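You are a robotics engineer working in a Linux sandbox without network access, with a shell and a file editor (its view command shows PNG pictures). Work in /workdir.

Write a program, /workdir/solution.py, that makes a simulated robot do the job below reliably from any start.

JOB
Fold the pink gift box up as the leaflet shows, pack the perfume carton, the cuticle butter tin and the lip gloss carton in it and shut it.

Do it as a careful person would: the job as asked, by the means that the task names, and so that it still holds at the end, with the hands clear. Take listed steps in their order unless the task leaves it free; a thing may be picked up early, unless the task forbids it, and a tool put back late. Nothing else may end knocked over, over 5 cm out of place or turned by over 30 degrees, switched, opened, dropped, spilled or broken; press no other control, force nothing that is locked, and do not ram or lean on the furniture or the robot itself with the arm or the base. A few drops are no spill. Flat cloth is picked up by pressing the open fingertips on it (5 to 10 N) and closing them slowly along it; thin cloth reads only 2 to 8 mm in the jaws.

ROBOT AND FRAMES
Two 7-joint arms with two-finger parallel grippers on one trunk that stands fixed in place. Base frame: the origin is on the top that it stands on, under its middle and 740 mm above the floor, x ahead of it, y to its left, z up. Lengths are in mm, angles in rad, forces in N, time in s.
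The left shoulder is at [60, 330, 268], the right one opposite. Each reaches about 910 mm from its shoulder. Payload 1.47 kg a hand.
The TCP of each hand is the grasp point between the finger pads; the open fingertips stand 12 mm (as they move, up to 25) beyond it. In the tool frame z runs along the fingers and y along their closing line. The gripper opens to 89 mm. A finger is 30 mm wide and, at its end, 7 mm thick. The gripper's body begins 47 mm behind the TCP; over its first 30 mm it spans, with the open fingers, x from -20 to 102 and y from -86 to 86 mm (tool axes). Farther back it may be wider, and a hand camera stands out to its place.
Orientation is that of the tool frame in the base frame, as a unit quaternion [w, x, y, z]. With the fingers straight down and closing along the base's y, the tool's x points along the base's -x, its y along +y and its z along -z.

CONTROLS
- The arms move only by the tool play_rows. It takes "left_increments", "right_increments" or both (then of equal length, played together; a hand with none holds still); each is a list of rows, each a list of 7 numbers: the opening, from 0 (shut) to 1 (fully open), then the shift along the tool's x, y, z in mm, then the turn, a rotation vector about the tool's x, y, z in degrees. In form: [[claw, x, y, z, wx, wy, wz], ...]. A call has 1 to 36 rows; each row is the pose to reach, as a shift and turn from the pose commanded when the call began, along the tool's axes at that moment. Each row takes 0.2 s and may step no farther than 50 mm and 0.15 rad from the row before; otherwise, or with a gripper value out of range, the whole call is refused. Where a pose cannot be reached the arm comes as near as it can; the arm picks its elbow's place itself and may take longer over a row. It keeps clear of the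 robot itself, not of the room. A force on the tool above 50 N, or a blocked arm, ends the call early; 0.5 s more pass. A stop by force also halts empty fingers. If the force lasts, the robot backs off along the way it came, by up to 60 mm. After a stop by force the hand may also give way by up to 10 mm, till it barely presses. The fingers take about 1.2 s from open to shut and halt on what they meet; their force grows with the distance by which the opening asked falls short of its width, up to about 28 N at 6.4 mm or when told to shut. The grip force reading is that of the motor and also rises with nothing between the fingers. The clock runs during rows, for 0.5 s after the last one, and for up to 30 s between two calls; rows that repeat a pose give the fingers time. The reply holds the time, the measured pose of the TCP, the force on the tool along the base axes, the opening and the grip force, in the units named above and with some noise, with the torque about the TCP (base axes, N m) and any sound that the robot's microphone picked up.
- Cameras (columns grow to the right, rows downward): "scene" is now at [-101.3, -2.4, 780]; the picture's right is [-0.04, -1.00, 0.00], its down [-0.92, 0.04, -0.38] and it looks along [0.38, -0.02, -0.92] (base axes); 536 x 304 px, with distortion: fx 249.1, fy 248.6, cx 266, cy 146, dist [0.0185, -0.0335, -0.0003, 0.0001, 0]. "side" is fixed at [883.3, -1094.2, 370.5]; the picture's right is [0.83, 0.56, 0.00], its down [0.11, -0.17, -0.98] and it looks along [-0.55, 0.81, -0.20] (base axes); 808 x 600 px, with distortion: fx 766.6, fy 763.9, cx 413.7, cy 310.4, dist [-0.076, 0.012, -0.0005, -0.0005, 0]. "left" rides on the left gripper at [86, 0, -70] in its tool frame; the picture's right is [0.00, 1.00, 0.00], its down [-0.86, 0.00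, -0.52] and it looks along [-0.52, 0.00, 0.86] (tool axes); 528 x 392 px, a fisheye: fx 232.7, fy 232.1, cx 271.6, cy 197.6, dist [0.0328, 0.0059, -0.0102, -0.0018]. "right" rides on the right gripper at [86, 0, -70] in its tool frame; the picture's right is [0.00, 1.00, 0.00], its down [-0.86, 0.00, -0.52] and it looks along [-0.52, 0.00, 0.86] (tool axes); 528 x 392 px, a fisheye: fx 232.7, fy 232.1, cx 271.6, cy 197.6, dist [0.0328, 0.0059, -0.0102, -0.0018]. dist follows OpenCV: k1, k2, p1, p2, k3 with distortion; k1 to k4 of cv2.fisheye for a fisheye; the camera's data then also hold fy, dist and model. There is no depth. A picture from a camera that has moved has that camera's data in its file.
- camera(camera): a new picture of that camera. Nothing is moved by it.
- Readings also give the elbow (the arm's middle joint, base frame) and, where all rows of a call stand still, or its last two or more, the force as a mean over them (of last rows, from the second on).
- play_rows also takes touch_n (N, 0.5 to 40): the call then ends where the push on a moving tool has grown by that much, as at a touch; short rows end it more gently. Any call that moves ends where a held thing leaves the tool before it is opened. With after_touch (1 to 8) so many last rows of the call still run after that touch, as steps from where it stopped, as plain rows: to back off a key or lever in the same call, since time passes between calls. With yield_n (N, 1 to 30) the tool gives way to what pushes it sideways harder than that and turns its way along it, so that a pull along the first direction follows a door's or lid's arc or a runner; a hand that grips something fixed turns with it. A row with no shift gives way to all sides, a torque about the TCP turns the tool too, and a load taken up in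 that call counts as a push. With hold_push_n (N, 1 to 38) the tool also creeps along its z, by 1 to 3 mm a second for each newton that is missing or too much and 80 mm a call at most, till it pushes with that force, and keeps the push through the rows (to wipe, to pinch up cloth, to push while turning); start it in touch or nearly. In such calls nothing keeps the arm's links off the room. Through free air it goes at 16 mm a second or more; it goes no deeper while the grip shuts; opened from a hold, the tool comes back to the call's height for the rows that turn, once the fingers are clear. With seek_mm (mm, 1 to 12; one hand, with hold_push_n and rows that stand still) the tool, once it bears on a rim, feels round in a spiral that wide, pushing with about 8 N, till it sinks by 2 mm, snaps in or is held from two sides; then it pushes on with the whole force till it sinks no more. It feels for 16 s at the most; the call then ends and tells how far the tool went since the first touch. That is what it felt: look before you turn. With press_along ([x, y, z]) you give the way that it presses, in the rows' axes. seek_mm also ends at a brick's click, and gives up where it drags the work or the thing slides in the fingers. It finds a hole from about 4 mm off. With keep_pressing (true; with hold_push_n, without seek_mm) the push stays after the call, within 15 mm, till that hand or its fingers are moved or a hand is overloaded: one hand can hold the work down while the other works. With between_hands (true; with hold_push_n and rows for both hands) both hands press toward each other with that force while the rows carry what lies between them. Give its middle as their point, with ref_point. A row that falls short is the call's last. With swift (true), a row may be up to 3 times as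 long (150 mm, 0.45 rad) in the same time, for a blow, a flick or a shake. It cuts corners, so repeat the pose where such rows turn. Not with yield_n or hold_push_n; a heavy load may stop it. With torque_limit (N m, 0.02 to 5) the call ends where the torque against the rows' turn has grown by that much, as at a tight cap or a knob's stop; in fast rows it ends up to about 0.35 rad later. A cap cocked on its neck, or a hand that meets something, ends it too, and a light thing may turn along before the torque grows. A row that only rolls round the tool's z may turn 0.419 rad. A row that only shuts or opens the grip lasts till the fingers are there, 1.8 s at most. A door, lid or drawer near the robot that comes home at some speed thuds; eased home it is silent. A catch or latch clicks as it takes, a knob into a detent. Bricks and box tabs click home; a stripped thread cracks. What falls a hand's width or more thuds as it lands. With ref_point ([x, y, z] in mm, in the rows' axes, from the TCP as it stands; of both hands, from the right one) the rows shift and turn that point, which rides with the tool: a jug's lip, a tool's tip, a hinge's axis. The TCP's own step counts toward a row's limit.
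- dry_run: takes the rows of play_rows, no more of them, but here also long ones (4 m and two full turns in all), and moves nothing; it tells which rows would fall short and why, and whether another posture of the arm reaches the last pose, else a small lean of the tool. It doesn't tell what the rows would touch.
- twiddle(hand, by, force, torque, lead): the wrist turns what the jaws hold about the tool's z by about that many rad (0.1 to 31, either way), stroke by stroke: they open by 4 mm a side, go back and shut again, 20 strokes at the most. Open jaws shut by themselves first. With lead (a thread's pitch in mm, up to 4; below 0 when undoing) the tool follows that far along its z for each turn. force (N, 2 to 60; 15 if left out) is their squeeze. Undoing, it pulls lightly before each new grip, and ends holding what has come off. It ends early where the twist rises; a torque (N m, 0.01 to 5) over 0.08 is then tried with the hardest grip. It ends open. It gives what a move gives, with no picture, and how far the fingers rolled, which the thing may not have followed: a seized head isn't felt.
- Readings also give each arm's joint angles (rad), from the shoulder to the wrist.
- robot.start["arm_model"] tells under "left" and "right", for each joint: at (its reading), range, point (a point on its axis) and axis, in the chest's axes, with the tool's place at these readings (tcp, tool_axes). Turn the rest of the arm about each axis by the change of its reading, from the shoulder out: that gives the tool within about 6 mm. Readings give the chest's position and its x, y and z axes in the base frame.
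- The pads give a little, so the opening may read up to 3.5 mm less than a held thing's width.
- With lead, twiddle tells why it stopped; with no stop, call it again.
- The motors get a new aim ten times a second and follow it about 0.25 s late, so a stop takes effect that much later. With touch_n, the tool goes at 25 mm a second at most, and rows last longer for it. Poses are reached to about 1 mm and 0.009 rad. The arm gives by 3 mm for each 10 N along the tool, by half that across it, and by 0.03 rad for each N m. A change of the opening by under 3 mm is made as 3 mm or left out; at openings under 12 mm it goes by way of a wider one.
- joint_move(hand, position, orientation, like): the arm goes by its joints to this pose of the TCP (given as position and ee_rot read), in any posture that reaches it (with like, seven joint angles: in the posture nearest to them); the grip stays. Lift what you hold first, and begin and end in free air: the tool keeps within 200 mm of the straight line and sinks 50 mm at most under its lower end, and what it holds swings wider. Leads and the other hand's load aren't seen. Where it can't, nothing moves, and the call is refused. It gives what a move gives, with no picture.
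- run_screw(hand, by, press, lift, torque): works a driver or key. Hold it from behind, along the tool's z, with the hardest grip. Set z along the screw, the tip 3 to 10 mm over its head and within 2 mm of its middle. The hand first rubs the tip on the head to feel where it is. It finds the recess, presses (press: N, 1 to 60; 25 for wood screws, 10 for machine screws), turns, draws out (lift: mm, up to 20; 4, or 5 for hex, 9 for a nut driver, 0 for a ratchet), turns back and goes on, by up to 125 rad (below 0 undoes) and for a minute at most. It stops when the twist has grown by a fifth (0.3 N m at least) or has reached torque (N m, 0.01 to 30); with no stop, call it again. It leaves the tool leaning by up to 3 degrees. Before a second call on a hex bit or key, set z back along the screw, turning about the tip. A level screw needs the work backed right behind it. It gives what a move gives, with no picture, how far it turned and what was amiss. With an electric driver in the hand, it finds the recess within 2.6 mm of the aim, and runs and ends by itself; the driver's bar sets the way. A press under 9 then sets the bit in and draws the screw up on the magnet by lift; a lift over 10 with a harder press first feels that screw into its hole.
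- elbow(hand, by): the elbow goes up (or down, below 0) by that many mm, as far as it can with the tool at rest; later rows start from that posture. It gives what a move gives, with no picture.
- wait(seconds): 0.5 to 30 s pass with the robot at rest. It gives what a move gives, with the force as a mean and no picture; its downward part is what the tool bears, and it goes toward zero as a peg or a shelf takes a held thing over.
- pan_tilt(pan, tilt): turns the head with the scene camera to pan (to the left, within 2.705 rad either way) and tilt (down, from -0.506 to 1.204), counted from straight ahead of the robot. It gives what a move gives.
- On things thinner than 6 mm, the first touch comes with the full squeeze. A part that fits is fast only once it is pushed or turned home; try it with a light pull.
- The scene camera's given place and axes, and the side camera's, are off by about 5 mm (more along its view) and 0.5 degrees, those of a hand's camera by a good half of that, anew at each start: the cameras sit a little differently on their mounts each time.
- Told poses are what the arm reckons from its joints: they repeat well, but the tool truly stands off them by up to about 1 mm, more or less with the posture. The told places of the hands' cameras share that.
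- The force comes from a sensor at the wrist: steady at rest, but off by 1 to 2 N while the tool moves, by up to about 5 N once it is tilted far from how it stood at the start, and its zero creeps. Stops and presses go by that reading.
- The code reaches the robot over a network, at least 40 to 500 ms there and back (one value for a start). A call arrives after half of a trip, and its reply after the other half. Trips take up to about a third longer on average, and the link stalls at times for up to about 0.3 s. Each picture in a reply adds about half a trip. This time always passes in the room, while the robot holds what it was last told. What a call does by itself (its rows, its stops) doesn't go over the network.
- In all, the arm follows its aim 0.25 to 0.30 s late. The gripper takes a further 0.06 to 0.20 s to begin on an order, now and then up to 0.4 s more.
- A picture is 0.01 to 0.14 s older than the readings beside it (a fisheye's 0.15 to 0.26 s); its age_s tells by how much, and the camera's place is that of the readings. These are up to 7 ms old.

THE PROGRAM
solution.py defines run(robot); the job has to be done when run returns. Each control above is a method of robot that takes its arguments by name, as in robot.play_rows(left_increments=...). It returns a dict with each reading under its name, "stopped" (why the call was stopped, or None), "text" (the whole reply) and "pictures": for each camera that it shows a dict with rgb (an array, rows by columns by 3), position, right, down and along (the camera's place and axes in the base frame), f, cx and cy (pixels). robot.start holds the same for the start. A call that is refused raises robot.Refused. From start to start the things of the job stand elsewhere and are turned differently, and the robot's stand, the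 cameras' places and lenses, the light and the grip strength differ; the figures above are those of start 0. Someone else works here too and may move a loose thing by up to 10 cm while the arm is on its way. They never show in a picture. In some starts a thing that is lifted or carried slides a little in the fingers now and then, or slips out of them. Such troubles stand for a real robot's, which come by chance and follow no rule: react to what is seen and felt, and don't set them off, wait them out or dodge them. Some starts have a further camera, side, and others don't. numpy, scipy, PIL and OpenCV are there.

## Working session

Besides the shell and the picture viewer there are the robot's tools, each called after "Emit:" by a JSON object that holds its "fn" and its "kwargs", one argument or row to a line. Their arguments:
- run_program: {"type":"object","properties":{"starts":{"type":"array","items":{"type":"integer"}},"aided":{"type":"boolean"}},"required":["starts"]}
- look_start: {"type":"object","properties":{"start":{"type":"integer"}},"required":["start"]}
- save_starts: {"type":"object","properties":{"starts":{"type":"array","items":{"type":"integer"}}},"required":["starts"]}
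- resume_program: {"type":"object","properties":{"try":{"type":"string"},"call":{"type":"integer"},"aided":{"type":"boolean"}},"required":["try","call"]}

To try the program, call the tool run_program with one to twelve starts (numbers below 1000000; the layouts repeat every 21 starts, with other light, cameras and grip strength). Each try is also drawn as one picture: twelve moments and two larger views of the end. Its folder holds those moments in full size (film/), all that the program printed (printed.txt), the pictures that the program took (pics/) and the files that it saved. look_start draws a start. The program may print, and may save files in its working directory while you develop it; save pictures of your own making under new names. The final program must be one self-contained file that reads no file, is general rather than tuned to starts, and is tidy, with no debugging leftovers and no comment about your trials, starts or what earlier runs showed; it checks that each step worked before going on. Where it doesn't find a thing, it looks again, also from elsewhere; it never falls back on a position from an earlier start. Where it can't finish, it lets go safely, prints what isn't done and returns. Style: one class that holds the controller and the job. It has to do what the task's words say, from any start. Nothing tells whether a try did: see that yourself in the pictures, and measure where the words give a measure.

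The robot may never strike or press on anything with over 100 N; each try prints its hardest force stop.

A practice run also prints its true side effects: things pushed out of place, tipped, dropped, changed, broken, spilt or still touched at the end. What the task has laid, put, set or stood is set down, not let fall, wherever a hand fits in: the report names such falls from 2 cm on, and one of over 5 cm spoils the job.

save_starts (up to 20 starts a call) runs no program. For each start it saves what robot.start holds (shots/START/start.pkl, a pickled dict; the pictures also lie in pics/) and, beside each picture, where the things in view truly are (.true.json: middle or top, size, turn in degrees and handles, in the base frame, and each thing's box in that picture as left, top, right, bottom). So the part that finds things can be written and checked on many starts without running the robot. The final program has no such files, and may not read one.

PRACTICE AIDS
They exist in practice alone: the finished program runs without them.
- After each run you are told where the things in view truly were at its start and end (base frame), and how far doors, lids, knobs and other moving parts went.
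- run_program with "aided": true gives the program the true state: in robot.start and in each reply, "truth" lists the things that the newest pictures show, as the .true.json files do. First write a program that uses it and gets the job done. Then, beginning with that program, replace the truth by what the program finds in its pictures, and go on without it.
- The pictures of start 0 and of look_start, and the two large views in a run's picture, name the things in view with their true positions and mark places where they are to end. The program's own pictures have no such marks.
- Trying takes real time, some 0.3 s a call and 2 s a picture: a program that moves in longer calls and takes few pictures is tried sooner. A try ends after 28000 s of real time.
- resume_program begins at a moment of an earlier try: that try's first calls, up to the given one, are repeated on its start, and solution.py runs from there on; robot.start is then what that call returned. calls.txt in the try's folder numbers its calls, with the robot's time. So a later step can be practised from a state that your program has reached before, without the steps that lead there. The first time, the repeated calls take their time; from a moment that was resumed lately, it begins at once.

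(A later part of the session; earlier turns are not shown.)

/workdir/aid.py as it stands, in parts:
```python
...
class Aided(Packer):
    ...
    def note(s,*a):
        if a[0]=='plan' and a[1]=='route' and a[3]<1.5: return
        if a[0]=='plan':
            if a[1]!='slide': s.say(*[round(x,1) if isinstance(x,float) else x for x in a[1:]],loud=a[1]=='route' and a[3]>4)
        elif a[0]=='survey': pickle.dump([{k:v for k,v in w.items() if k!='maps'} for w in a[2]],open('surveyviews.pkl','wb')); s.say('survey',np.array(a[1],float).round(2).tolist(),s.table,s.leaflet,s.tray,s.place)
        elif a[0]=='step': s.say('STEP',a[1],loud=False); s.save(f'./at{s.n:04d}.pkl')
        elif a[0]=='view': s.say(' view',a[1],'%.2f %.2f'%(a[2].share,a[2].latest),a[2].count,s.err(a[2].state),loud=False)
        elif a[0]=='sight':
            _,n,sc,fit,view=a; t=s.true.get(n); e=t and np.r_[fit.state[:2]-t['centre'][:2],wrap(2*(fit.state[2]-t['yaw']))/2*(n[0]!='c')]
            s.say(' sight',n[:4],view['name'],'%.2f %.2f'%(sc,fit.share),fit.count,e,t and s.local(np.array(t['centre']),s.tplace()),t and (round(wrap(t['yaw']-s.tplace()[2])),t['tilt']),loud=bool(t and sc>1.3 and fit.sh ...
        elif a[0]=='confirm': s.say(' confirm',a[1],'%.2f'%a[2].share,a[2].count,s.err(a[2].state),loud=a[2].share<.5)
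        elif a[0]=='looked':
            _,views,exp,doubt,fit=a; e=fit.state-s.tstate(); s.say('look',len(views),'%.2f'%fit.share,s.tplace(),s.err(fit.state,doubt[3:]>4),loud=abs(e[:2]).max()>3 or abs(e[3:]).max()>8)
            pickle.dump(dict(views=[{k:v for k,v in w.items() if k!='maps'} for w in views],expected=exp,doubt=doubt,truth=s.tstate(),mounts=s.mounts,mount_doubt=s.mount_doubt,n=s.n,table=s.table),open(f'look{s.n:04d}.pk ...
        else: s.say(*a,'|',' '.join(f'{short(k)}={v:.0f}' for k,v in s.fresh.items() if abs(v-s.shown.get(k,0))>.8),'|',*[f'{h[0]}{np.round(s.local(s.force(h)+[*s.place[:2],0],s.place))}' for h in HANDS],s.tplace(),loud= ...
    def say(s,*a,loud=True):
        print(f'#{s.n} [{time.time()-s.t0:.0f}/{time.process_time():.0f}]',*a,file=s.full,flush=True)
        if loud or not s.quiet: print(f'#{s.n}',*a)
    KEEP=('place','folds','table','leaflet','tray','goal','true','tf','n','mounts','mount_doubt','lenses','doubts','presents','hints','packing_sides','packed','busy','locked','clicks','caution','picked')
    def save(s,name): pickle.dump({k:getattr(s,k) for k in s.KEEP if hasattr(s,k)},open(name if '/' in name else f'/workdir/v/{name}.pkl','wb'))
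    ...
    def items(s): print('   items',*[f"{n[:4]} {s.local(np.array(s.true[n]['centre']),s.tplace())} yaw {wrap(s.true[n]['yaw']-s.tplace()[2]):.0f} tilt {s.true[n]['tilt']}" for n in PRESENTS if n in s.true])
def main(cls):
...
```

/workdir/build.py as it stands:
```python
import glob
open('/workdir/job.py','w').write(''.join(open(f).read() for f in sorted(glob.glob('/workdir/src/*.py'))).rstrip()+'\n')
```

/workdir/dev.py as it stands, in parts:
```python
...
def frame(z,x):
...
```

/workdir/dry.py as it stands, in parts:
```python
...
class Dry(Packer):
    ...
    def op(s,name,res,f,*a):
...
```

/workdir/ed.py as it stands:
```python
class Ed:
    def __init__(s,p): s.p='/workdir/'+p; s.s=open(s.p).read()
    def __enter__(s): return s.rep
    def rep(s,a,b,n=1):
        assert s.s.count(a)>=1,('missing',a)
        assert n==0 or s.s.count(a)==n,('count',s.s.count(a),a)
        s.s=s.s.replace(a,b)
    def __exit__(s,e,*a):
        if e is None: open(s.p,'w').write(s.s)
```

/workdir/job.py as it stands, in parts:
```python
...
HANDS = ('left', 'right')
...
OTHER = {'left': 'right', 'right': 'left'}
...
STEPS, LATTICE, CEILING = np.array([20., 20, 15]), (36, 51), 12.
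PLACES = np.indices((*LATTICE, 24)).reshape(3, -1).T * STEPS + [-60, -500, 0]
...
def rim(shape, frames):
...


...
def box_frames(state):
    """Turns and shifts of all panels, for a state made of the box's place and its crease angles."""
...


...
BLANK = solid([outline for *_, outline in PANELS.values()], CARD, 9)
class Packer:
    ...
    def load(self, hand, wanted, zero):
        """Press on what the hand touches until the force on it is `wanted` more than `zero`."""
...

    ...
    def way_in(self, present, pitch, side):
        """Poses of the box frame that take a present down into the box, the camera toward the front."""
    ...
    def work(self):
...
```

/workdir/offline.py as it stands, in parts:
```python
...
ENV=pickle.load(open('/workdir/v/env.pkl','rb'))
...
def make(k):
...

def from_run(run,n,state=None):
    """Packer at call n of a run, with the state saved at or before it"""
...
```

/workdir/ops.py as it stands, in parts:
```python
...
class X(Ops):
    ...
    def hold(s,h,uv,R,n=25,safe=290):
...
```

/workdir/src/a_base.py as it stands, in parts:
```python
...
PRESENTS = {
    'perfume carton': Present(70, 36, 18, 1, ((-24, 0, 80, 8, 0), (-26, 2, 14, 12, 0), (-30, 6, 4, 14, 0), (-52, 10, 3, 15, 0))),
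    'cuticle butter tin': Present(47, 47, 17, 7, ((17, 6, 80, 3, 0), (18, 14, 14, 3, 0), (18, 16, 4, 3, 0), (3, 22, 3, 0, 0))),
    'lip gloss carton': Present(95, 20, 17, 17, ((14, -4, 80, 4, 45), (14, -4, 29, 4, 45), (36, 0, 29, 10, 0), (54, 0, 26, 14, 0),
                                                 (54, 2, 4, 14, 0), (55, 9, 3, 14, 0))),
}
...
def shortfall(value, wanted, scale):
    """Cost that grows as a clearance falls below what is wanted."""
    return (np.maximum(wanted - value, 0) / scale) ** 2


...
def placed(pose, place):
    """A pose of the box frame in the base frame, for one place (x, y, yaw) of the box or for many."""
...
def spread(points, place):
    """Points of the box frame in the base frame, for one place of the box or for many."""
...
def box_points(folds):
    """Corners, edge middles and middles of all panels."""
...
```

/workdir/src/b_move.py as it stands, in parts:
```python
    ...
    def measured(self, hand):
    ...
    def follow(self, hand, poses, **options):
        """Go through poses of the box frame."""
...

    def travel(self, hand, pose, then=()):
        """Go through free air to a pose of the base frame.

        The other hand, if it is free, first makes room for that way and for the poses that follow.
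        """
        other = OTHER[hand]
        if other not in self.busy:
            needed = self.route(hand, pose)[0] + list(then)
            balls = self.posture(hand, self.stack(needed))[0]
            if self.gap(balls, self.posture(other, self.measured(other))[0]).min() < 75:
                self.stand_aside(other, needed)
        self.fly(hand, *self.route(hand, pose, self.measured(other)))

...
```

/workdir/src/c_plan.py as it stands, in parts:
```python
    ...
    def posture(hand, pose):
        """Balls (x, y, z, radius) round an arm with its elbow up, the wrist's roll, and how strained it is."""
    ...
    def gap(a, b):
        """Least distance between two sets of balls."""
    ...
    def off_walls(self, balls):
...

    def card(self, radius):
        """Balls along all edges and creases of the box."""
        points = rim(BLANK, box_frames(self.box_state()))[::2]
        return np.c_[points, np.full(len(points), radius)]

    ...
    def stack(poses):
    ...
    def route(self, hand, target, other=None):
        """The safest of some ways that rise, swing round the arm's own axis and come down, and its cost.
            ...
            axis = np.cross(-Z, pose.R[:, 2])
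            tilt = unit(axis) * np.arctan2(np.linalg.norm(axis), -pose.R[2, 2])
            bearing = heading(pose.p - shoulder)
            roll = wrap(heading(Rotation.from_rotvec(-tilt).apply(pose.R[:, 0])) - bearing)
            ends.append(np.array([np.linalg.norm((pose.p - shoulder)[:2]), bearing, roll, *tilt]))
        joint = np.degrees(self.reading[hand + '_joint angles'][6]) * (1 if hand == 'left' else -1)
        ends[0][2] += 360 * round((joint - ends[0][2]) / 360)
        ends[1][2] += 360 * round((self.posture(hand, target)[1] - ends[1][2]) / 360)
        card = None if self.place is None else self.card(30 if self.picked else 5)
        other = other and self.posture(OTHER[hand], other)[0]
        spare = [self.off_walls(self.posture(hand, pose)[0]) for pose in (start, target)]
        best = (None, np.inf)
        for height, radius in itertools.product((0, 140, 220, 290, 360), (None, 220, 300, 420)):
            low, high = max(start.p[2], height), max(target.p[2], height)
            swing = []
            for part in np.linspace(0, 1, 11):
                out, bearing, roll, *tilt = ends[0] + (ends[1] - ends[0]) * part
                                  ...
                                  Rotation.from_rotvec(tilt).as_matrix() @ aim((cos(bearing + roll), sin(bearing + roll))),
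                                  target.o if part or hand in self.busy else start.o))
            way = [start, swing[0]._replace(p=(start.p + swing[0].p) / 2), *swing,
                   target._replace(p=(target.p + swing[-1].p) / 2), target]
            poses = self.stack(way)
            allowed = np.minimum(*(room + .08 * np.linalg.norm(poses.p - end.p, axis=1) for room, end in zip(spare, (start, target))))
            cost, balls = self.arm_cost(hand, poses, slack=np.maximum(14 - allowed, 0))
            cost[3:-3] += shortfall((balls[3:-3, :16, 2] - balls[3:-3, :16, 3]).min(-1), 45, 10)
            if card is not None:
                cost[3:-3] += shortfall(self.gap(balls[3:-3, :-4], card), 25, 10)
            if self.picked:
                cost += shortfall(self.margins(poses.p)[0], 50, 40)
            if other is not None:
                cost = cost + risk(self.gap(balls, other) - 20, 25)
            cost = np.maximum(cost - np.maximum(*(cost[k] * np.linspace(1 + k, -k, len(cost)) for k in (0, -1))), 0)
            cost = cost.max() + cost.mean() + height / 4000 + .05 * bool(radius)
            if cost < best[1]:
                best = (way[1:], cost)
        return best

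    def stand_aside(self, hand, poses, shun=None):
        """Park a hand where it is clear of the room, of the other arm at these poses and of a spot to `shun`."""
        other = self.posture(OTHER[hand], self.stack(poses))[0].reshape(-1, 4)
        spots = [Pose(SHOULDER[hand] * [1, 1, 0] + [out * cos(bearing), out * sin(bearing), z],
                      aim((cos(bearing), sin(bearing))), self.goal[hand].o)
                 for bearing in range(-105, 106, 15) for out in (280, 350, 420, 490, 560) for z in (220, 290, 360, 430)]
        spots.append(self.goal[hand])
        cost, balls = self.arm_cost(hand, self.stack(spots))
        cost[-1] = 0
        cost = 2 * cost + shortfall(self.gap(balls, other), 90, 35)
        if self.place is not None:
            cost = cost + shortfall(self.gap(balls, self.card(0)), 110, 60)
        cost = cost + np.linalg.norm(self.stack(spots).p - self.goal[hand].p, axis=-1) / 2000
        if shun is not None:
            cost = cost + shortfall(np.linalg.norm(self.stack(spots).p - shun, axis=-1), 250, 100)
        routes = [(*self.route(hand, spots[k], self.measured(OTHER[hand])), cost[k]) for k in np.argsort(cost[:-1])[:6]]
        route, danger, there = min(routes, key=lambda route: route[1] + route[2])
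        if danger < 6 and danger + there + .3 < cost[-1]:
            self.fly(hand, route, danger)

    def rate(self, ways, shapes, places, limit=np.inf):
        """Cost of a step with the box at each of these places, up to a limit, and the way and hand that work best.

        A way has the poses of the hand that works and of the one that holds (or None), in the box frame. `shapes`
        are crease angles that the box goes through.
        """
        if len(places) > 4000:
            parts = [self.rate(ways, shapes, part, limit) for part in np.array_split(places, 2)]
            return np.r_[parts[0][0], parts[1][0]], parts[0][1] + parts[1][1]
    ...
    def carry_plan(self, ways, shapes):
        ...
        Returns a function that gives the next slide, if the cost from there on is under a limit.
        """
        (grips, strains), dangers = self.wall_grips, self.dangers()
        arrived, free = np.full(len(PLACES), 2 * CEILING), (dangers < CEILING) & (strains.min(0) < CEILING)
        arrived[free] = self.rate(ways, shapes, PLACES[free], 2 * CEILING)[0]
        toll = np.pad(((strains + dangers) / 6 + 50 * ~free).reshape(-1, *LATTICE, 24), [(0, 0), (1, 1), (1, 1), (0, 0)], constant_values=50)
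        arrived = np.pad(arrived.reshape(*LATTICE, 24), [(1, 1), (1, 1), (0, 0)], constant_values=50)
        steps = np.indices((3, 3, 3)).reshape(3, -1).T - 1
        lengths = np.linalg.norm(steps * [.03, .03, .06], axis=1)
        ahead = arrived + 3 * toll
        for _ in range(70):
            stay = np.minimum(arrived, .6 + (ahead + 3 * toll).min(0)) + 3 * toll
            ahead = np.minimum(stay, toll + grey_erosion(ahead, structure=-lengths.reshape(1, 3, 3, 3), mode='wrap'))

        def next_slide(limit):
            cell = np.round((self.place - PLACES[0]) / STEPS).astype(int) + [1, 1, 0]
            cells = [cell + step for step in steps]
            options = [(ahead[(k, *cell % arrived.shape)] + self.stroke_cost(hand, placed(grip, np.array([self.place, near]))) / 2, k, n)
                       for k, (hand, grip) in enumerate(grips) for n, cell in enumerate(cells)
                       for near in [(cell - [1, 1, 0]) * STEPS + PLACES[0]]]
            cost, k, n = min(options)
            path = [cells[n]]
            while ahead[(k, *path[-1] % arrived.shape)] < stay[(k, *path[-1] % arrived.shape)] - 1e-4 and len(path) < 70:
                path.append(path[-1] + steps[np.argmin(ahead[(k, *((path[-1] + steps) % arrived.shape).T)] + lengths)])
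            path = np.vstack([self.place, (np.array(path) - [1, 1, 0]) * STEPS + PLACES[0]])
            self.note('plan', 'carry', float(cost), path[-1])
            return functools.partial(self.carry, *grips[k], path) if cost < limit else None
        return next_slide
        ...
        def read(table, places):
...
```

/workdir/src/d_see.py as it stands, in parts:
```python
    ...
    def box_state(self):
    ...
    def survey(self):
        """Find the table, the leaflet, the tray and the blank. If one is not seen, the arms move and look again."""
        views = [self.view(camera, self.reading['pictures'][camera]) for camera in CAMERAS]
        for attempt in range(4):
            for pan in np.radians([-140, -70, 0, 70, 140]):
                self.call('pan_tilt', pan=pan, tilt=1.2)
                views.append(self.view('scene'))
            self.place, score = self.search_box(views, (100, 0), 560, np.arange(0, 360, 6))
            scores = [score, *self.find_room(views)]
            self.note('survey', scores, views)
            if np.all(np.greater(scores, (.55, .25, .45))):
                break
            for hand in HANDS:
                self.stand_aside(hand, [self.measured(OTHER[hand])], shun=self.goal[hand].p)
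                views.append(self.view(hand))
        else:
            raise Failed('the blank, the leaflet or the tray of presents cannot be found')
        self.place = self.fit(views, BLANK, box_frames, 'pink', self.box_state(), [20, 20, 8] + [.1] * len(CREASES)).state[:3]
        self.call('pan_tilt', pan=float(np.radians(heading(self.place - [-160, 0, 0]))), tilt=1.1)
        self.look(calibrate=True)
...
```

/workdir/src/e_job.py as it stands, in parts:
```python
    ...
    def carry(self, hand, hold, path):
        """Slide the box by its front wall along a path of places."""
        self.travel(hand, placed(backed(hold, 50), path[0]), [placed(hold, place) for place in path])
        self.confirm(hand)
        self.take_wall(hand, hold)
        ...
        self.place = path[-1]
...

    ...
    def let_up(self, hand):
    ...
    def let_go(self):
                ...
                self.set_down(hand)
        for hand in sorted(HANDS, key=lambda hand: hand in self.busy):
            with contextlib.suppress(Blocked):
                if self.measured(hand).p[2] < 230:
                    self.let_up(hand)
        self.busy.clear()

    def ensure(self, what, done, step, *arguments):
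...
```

```bash
cd /workdir && cat > t2.py <<'EOF'
from dry import *
import dry as D
class V(Dry):
    def carry(s,hand,hold,path): print('  ',hand,hold.p.round(),hold.R[0,0].round(),len(path),path[0],path[len(path)//2],path[-1],'left %.1f'%s.c); super().carry(hand,hold,path)
    def note(s,*a):
        super().note(*a)
        if a[1]=='carry': s.c=a[2]
def setup(k,place,folds):
    d=V(R(pickle.load(open(f'/workdir/shots/{k}/start.pkl','rb'))))
    for n,v in ENV[k].items(): setattr(d,n,v[0] if n=='table' else v)
    d.out=[]; d.place=np.array(place,float); d.folds.update(folds); return d
if __name__=='__main__':
    d=setup(10,(200,-100,105),{'front':84,'tuck':24}); d.op('B',{'back':80,'lid':4},d.fold_back); print(d.out)
    d.op('f',{},d.fold_ear,1,-1); print(d.out)
    d=setup(3,(260,-180,90),{'front':84,'tuck':24,'back':80,'lid':4,('front ear',1):82}); d.op('b',{},d.fold_ear,1,1); print(d.out)
EOF
time python t2.py
```

```text
   left [-45. -54.  59.] -1.0 71 [ 200. -100.  105.] [ 160. -180.  165.] [ 160. -180.  165.] left 0.5
   left [-45. -54.  59.] 1.0 71 [ 160. -180.  165.] [ 180. -160.  180.] [ 180. -160.  180.] left 0.2
   left [-45. -54.  59.] 1.0 71 [ 180. -160. -180.] [ 200. -140. -165.] [ 200. -140. -165.] left 0.1
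   left [-45. -54.  59.] 1.0 71 [ 200. -140. -165.] [ 220. -120. -165.] [ 220. -120. -165.] left 0.0
['B:cccc0.2r[220. -120. -165.]']
   right [-45. -54.  59.] 1.0 71 [ 220. -120. -165.] [ 220. -100. -210.] [ 220. -100. -210.] left 2.3
   right [-45. -54.  59.] 1.0 71 [ 220. -100.  150.] [180. -20. 105.] [180. -20. 105.] left 2.1
   right [-45. -54.  59.] 1.0 71 [180. -20. 105.] [180.   0. 105.] [180.   0. 105.] left 1.9
   right [-45. -54.  59.] 1.0 71 [180.   0. 105.] [180. 160.  60.] [180. 160.  60.] left 1.8
   left [-45. -54.  59.] 1.0 71 [180. 160.  60.] [200. 180.  45.] [200. 180.  45.] left 1.1
   left [-45. -54.  59.] 1.0 2 [200. 180.  45.] [220. 180.  30.] [220. 180.  30.] left 1.1
['B:cccc0.2r[220. -120. -165.]', 'f!!:cccccc36.8l[220. 180. 30.]']
   right [-45. -54.  59.] 1.0 71 [ 260. -180.   90.] [240. -40.  60.] [240. -40.  60.] left 1.6
   right [-45. -54.  59.] 1.0 71 [240. -40.  60.] [240. -20.  60.] [240. -20.  60.] left 1.2
   right [-45. -54.  59.] 1.0 71 [240. -20.  60.] [260.  80.  30.] [260.  80.  30.] left 1.2
   right [-45. -54.  59.] 1.0 71 [260.  80.  30.] [280. 140.  15.] [280. 140.  15.] left 0.9
   right [-45. -54.  59.] 1.0 71 [280. 140.  15.] [300. 160.   0.] [300. 160.   0.] left 0.8
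   right [-45. -54.  59.] 1.0 71 [300. 160.   0.] [300. 180.   0.] [300. 180.   0.] left 0.8
['b!!:cccccc7.9l[300. 180.  0.]']
real	0m51.469s
user	0m50.331s
sys	0m1.234s
```

```bash
cd /workdir && python - <<'EOF'
from ed import Ed
with Ed('src/c_plan.py') as rep:
    rep("lengths = np.linalg.norm(steps * [.03, .03, .06], axis=1)","lengths = np.linalg.norm(steps * [.03, .03, .06], axis=1) + ~steps.any(1)")
    rep("stay = np.minimum(arrived, .6 + ","stay = np.minimum(arrived, .8 + ")
EOF
python build.py; time python t2.py
```

```text
   left [-45. -54.  59.] -1.0 10 [ 200. -100.  105.] [ 160. -180.  165.] [ 240. -120.  195.] left 0.5
['B:c0.0r[240. -120. -165.]']
   right [-45. -54.  59.] 1.0 19 [ 240. -120. -165.] [ 180.   20. -255.] [ 220.  180. -330.] left 2.3
['B:c0.0r[240. -120. -165.]', 'f:c1.1l[220. 180. 30.]']
   right [-45. -54.  59.] 1.0 20 [ 260. -180.   90.] [240.  20.  60.] [300. 200.   0.] left 1.6
['b:c0.7l[300. 200.  0.]']
real	0m36.960s
user	0m35.963s
sys	0m1.179s
```

```bash
cd /workdir && python - <<'EOF'
from ed import Ed
with Ed('src/c_plan.py') as rep:
    rep("""            path = np.vstack([self.place, (np.array(path) - [1, 1, 0]) * STEPS + PLACES[0]])
""","""            path = np.vstack([self.place, (np.array(path) - [1, 1, 0]) * STEPS + PLACES[0]])
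            path[1:-1] = (path[:-2] + path[1:-1] + path[2:]) / 3
""")
    rep('''    def card(self, radius):
        """Balls along all edges and creases of the box."""
        points = rim(BLANK, box_frames(self.box_state()))[::2]
''','''    def card(self, radius, places=None):
        """Balls along all edges and creases of the box, where it is or at some other places."""
        if places is None:
            points = rim(BLANK, box_frames(self.box_state()))[::2]
        else:
            points = spread(box_points(self.folds), places).reshape(-1, 3)
''')
    rep('''    def stand_aside(self, hand, poses, shun=None):
        """Park a hand where it is clear of the room, of the other arm at these poses and of a spot to `shun`."""
        other = self.posture(OTHER[hand], self.stack(poses))[0].reshape(-1, 4)
''','''    def stand_aside(self, hand, other, shun=None):
        """Park a hand where it is clear of the room, of the box, of some other balls and of a spot to `shun`."""
        other = other.reshape(-1, 4)
''')
with Ed('src/b_move.py') as rep:
    rep('''    def travel(self, hand, pose, then=()):
        """Go through free air to a pose of the base frame.

        The other hand, if it is free, first makes room for that way and for the poses that follow.
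        """''','''    def travel(self, hand, pose, then=(), places=None):
        """Go through free air to a pose of the base frame.

        The other hand, if it is free, first makes room for that way, for the poses that follow and for the box at
        the places that they take it to.
        """''')
    rep("""            needed = self.route(hand, pose)[0] + list(then)
            balls = self.posture(hand, self.stack(needed))[0]
            if self.gap(balls, self.posture(other, self.measured(other))[0]).min() < 75:
                self.stand_aside(other, needed)
""","""            needed = self.posture(hand, self.stack(self.route(hand, pose)[0] + list(then)))[0].reshape(-1, 4)
            if places is not None:
                needed = np.vstack([needed, self.card(0, places[::2])])
            if self.gap(needed, self.posture(other, self.measured(other))[0]) < 75:
                self.stand_aside(other, needed)
""")
with Ed('src/d_see.py') as rep:
    rep("self.stand_aside(hand, [self.measured(OTHER[hand])], shun=self.goal[hand].p)","self.stand_aside(hand, self.posture(OTHER[hand], self.goal[OTHER[hand]])[0], shun=self.goal[hand].p)")
with Ed('src/e_job.py') as rep:
    rep("[placed(hold, place) for place in path])\n        self.confirm","[placed(hold, place) for place in path], path)\n        self.confirm")
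    rep("""        for hand in sorted(HANDS, key=lambda hand: hand in self.busy):
            with contextlib.suppress(Blocked):
                if self.measured(hand).p[2] < 230:
                    self.let_up(hand)
        self.busy.clear()
""","""        loaded = set(self.picked[:1] if self.picked else ())
        for hand in sorted(set(HANDS) - loaded, key=lambda hand: hand in self.busy):
            with contextlib.suppress(Blocked):
                if self.measured(hand).p[2] < 230:
                    self.let_up(hand)
        self.busy = loaded
""")
EOF
python - <<'EOF'
import re
s=open('/workdir/src/c_plan.py').read()
print(s[s.index('    def stand_aside'):s.index('    def rate')])
EOF
python build.py; free -m
```

```text
    def stand_aside(self, hand, other, shun=None):
        """Park a hand where it is clear of the room, of the box, of some other balls and of a spot to `shun`."""
        other = other.reshape(-1, 4)
        spots = [Pose(SHOULDER[hand] * [1, 1, 0] + [out * cos(bearing), out * sin(bearing), z],
                      aim((cos(bearing), sin(bearing))), self.goal[hand].o)
                 for bearing in range(-105, 106, 15) for out in (280, 350, 420, 490, 560) for z in (220, 290, 360, 430)]
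        spots.append(self.goal[hand])
        cost, balls = self.arm_cost(hand, self.stack(spots))
        cost[-1] = 0
        cost = 2 * cost + shortfall(self.gap(balls, other), 90, 35)
        if self.place is not None:
            cost = cost + shortfall(self.gap(balls, self.card(0)), 110, 60)
        cost = cost + np.linalg.norm(self.stack(spots).p - self.goal[hand].p, axis=-1) / 2000
        if shun is not None:
            cost = cost + shortfall(np.linalg.norm(self.stack(spots).p - shun, axis=-1), 250, 100)
        routes = [(*self.route(hand, spots[k], self.measured(OTHER[hand])), cost[k]) for k in np.argsort(cost[:-1])[:6]]
        route, danger, there = min(routes, key=lambda route: route[1] + route[2])
        if danger < 6 and danger + there + .3 < cost[-1]:
            self.fly(hand, route, danger)


               total        used        free      shared  buff/cache   available
Mem:            3984         361        3519          13         328        3623
Swap:              0           0           0
```

```bash
cd /workdir && python - <<'EOF'
from ed import Ed
with Ed('src/c_plan.py') as rep:
    rep("        other = other.reshape(-1, 4)\n","")
    rep("""        cost = 2 * cost + shortfall(self.gap(balls, other), 90, 35)
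        if self.place is not None:
            cost = cost + shortfall(self.gap(balls, self.card(0)), 110, 60)
        cost = cost + np.linalg.norm(self.stack(spots).p - self.goal[hand].p, axis=-1) / 2000
""","""        gaps = np.array([(self.gap(arm, other), self.gap(arm, card)) for card in [self.card(0)] for arm in balls])
        cost = (2 * cost + shortfall(gaps, (90, 110), (35, 60)).sum(1)
                + np.linalg.norm(self.stack(spots).p - self.goal[hand].p, axis=-1) / 2000)
""")
    rep("card = None if self.place is None else self.card(30 if self.picked else 5)","card = self.card(30 if self.picked else 5)")
    rep("""            if card is not None:
                cost[3:-3] += shortfall(self.gap(balls[3:-3, :-4], card), 25, 10)
""","""            cost[3:-3] += shortfall(self.gap(balls[3:-3, :-4], card), 25, 10)
""")
with Ed('src/a_base.py') as rep:
    rep("return (np.maximum(wanted - value, 0) / scale) ** 2","return (np.maximum(np.subtract(wanted, value), 0) / scale) ** 2")
with Ed('aid.py') as rep:
    rep("if a[1]!='slide': s.say","if a[1] not in ('slide',): s.say")
EOF
python build.py; cat > t3.py <<'EOF'
from why import *
import time
d=from_run('runs/071_start0',41,'runs/071_start0/at0643.pkl'); d.hints={}
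d.picked=('right',d.goal['right']); d.busy={'right'}
def fly(h,route,c): print('fly',h,round(c,2),route[-1].p.round(),min(d.off_walls(d.posture(h,P)[0]) for P in route))
d.fly=fly
poses=d.way_in(PRESENTS['cuticle butter tin'],12,1); t=time.time()
d.travel('right',placed(poses[0],d.place)); print(time.time()-t)
for k in (0,1,5,13,15,3,7):
    d=make(k); d.fly=fly; print(k,d.off_walls(d.posture('left',d.goal['left'])[0]).round(),end=' ')
    d.stand_aside('left',d.posture('right',d.goal['right'])[0],shun=d.goal['left'].p)
EOF
python t3.py
```

```text
fly right 0.04 [ 266. -124.  114.] 216.31476322504807
0.1706254482269287
0 -24.0 fly left 0.61 [601. 185. 220.] -23.762999670004547
1 -45.0 fly left 0.99 [601. 185. 220.] -44.89217718511554
5 -43.0 fly left 0.23 [545.  50. 220.] -43.10278605929625
13 10.0 fly left 0.82 [533. 203. 430.] 9.754999999999995
15 -37.0 fly left 0.67 [484.  85. 430.] -37.21119872760448
3 102.0 fly left 0.06 [305. -94. 430.] 92.2676622625807
7 4.0 fly left 0.21 [ 340. -155.  220.] 3.5052480127015997
```

```bash
cd /workdir && python - <<'EOF'
from ed import Ed
with Ed('aid.py') as rep:
    rep("        if loud or not s.quiet: print(f'#{s.n}',*a)","        if not s.quiet or loud and s.quiet!=2: print(f'#{s.n}',*a)")
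    rep("print(f'#{s.n} [{time.time()-s.t0:.0f}/{time.process_time():.0f}]',*a,","print(f'#{s.n} [{time.time()-s.t0:.0f}/{time.process_time():.0f}]'+'*'*bool(loud),*a,")
open('aid.py','a').write('''
def whole(d):
    """the whole job; the program's own prints go to the log"""
    import builtins
    d.quiet=2; job.print=lambda *a: d.say('PRINT',*a)
    try: d.work()
    except Exception: d.say('CRASH',traceback.format_exc()[-700:].replace('\\n',' | ')); builtins.print('CRASH')
    d.save(f'./at{d.n:04d}.pkl')
''')
EOF
sed -i 's/\[0-9\]\*\\\] \/\//[0-9]*\\]\/\//' lg.sh; cat lg.sh; cat > solution.py <<'EOF'
import sys; sys.path.insert(0,'/workdir')
from aid import *
@main(Aided)
def run(d): whole(d)
EOF
```

```text
# lg.sh RUNDIR [from] [to]
awk -F'[# ]' -v a=${2:-0} -v b=${3:-99999} '$2>=a && $2<=b' $1/full.txt | grep -v " view \| confirm\|route\|square left\|square right" | sed 's/\[[0-9]*\/[0-9]*\]//; s/\. \+/ /g; s/\.\]/]/g; s/\[ \+/[/g; s/\(\.[0-9]\)[0-9]\+/\1/g' | cut -c1-${W:-150}
```

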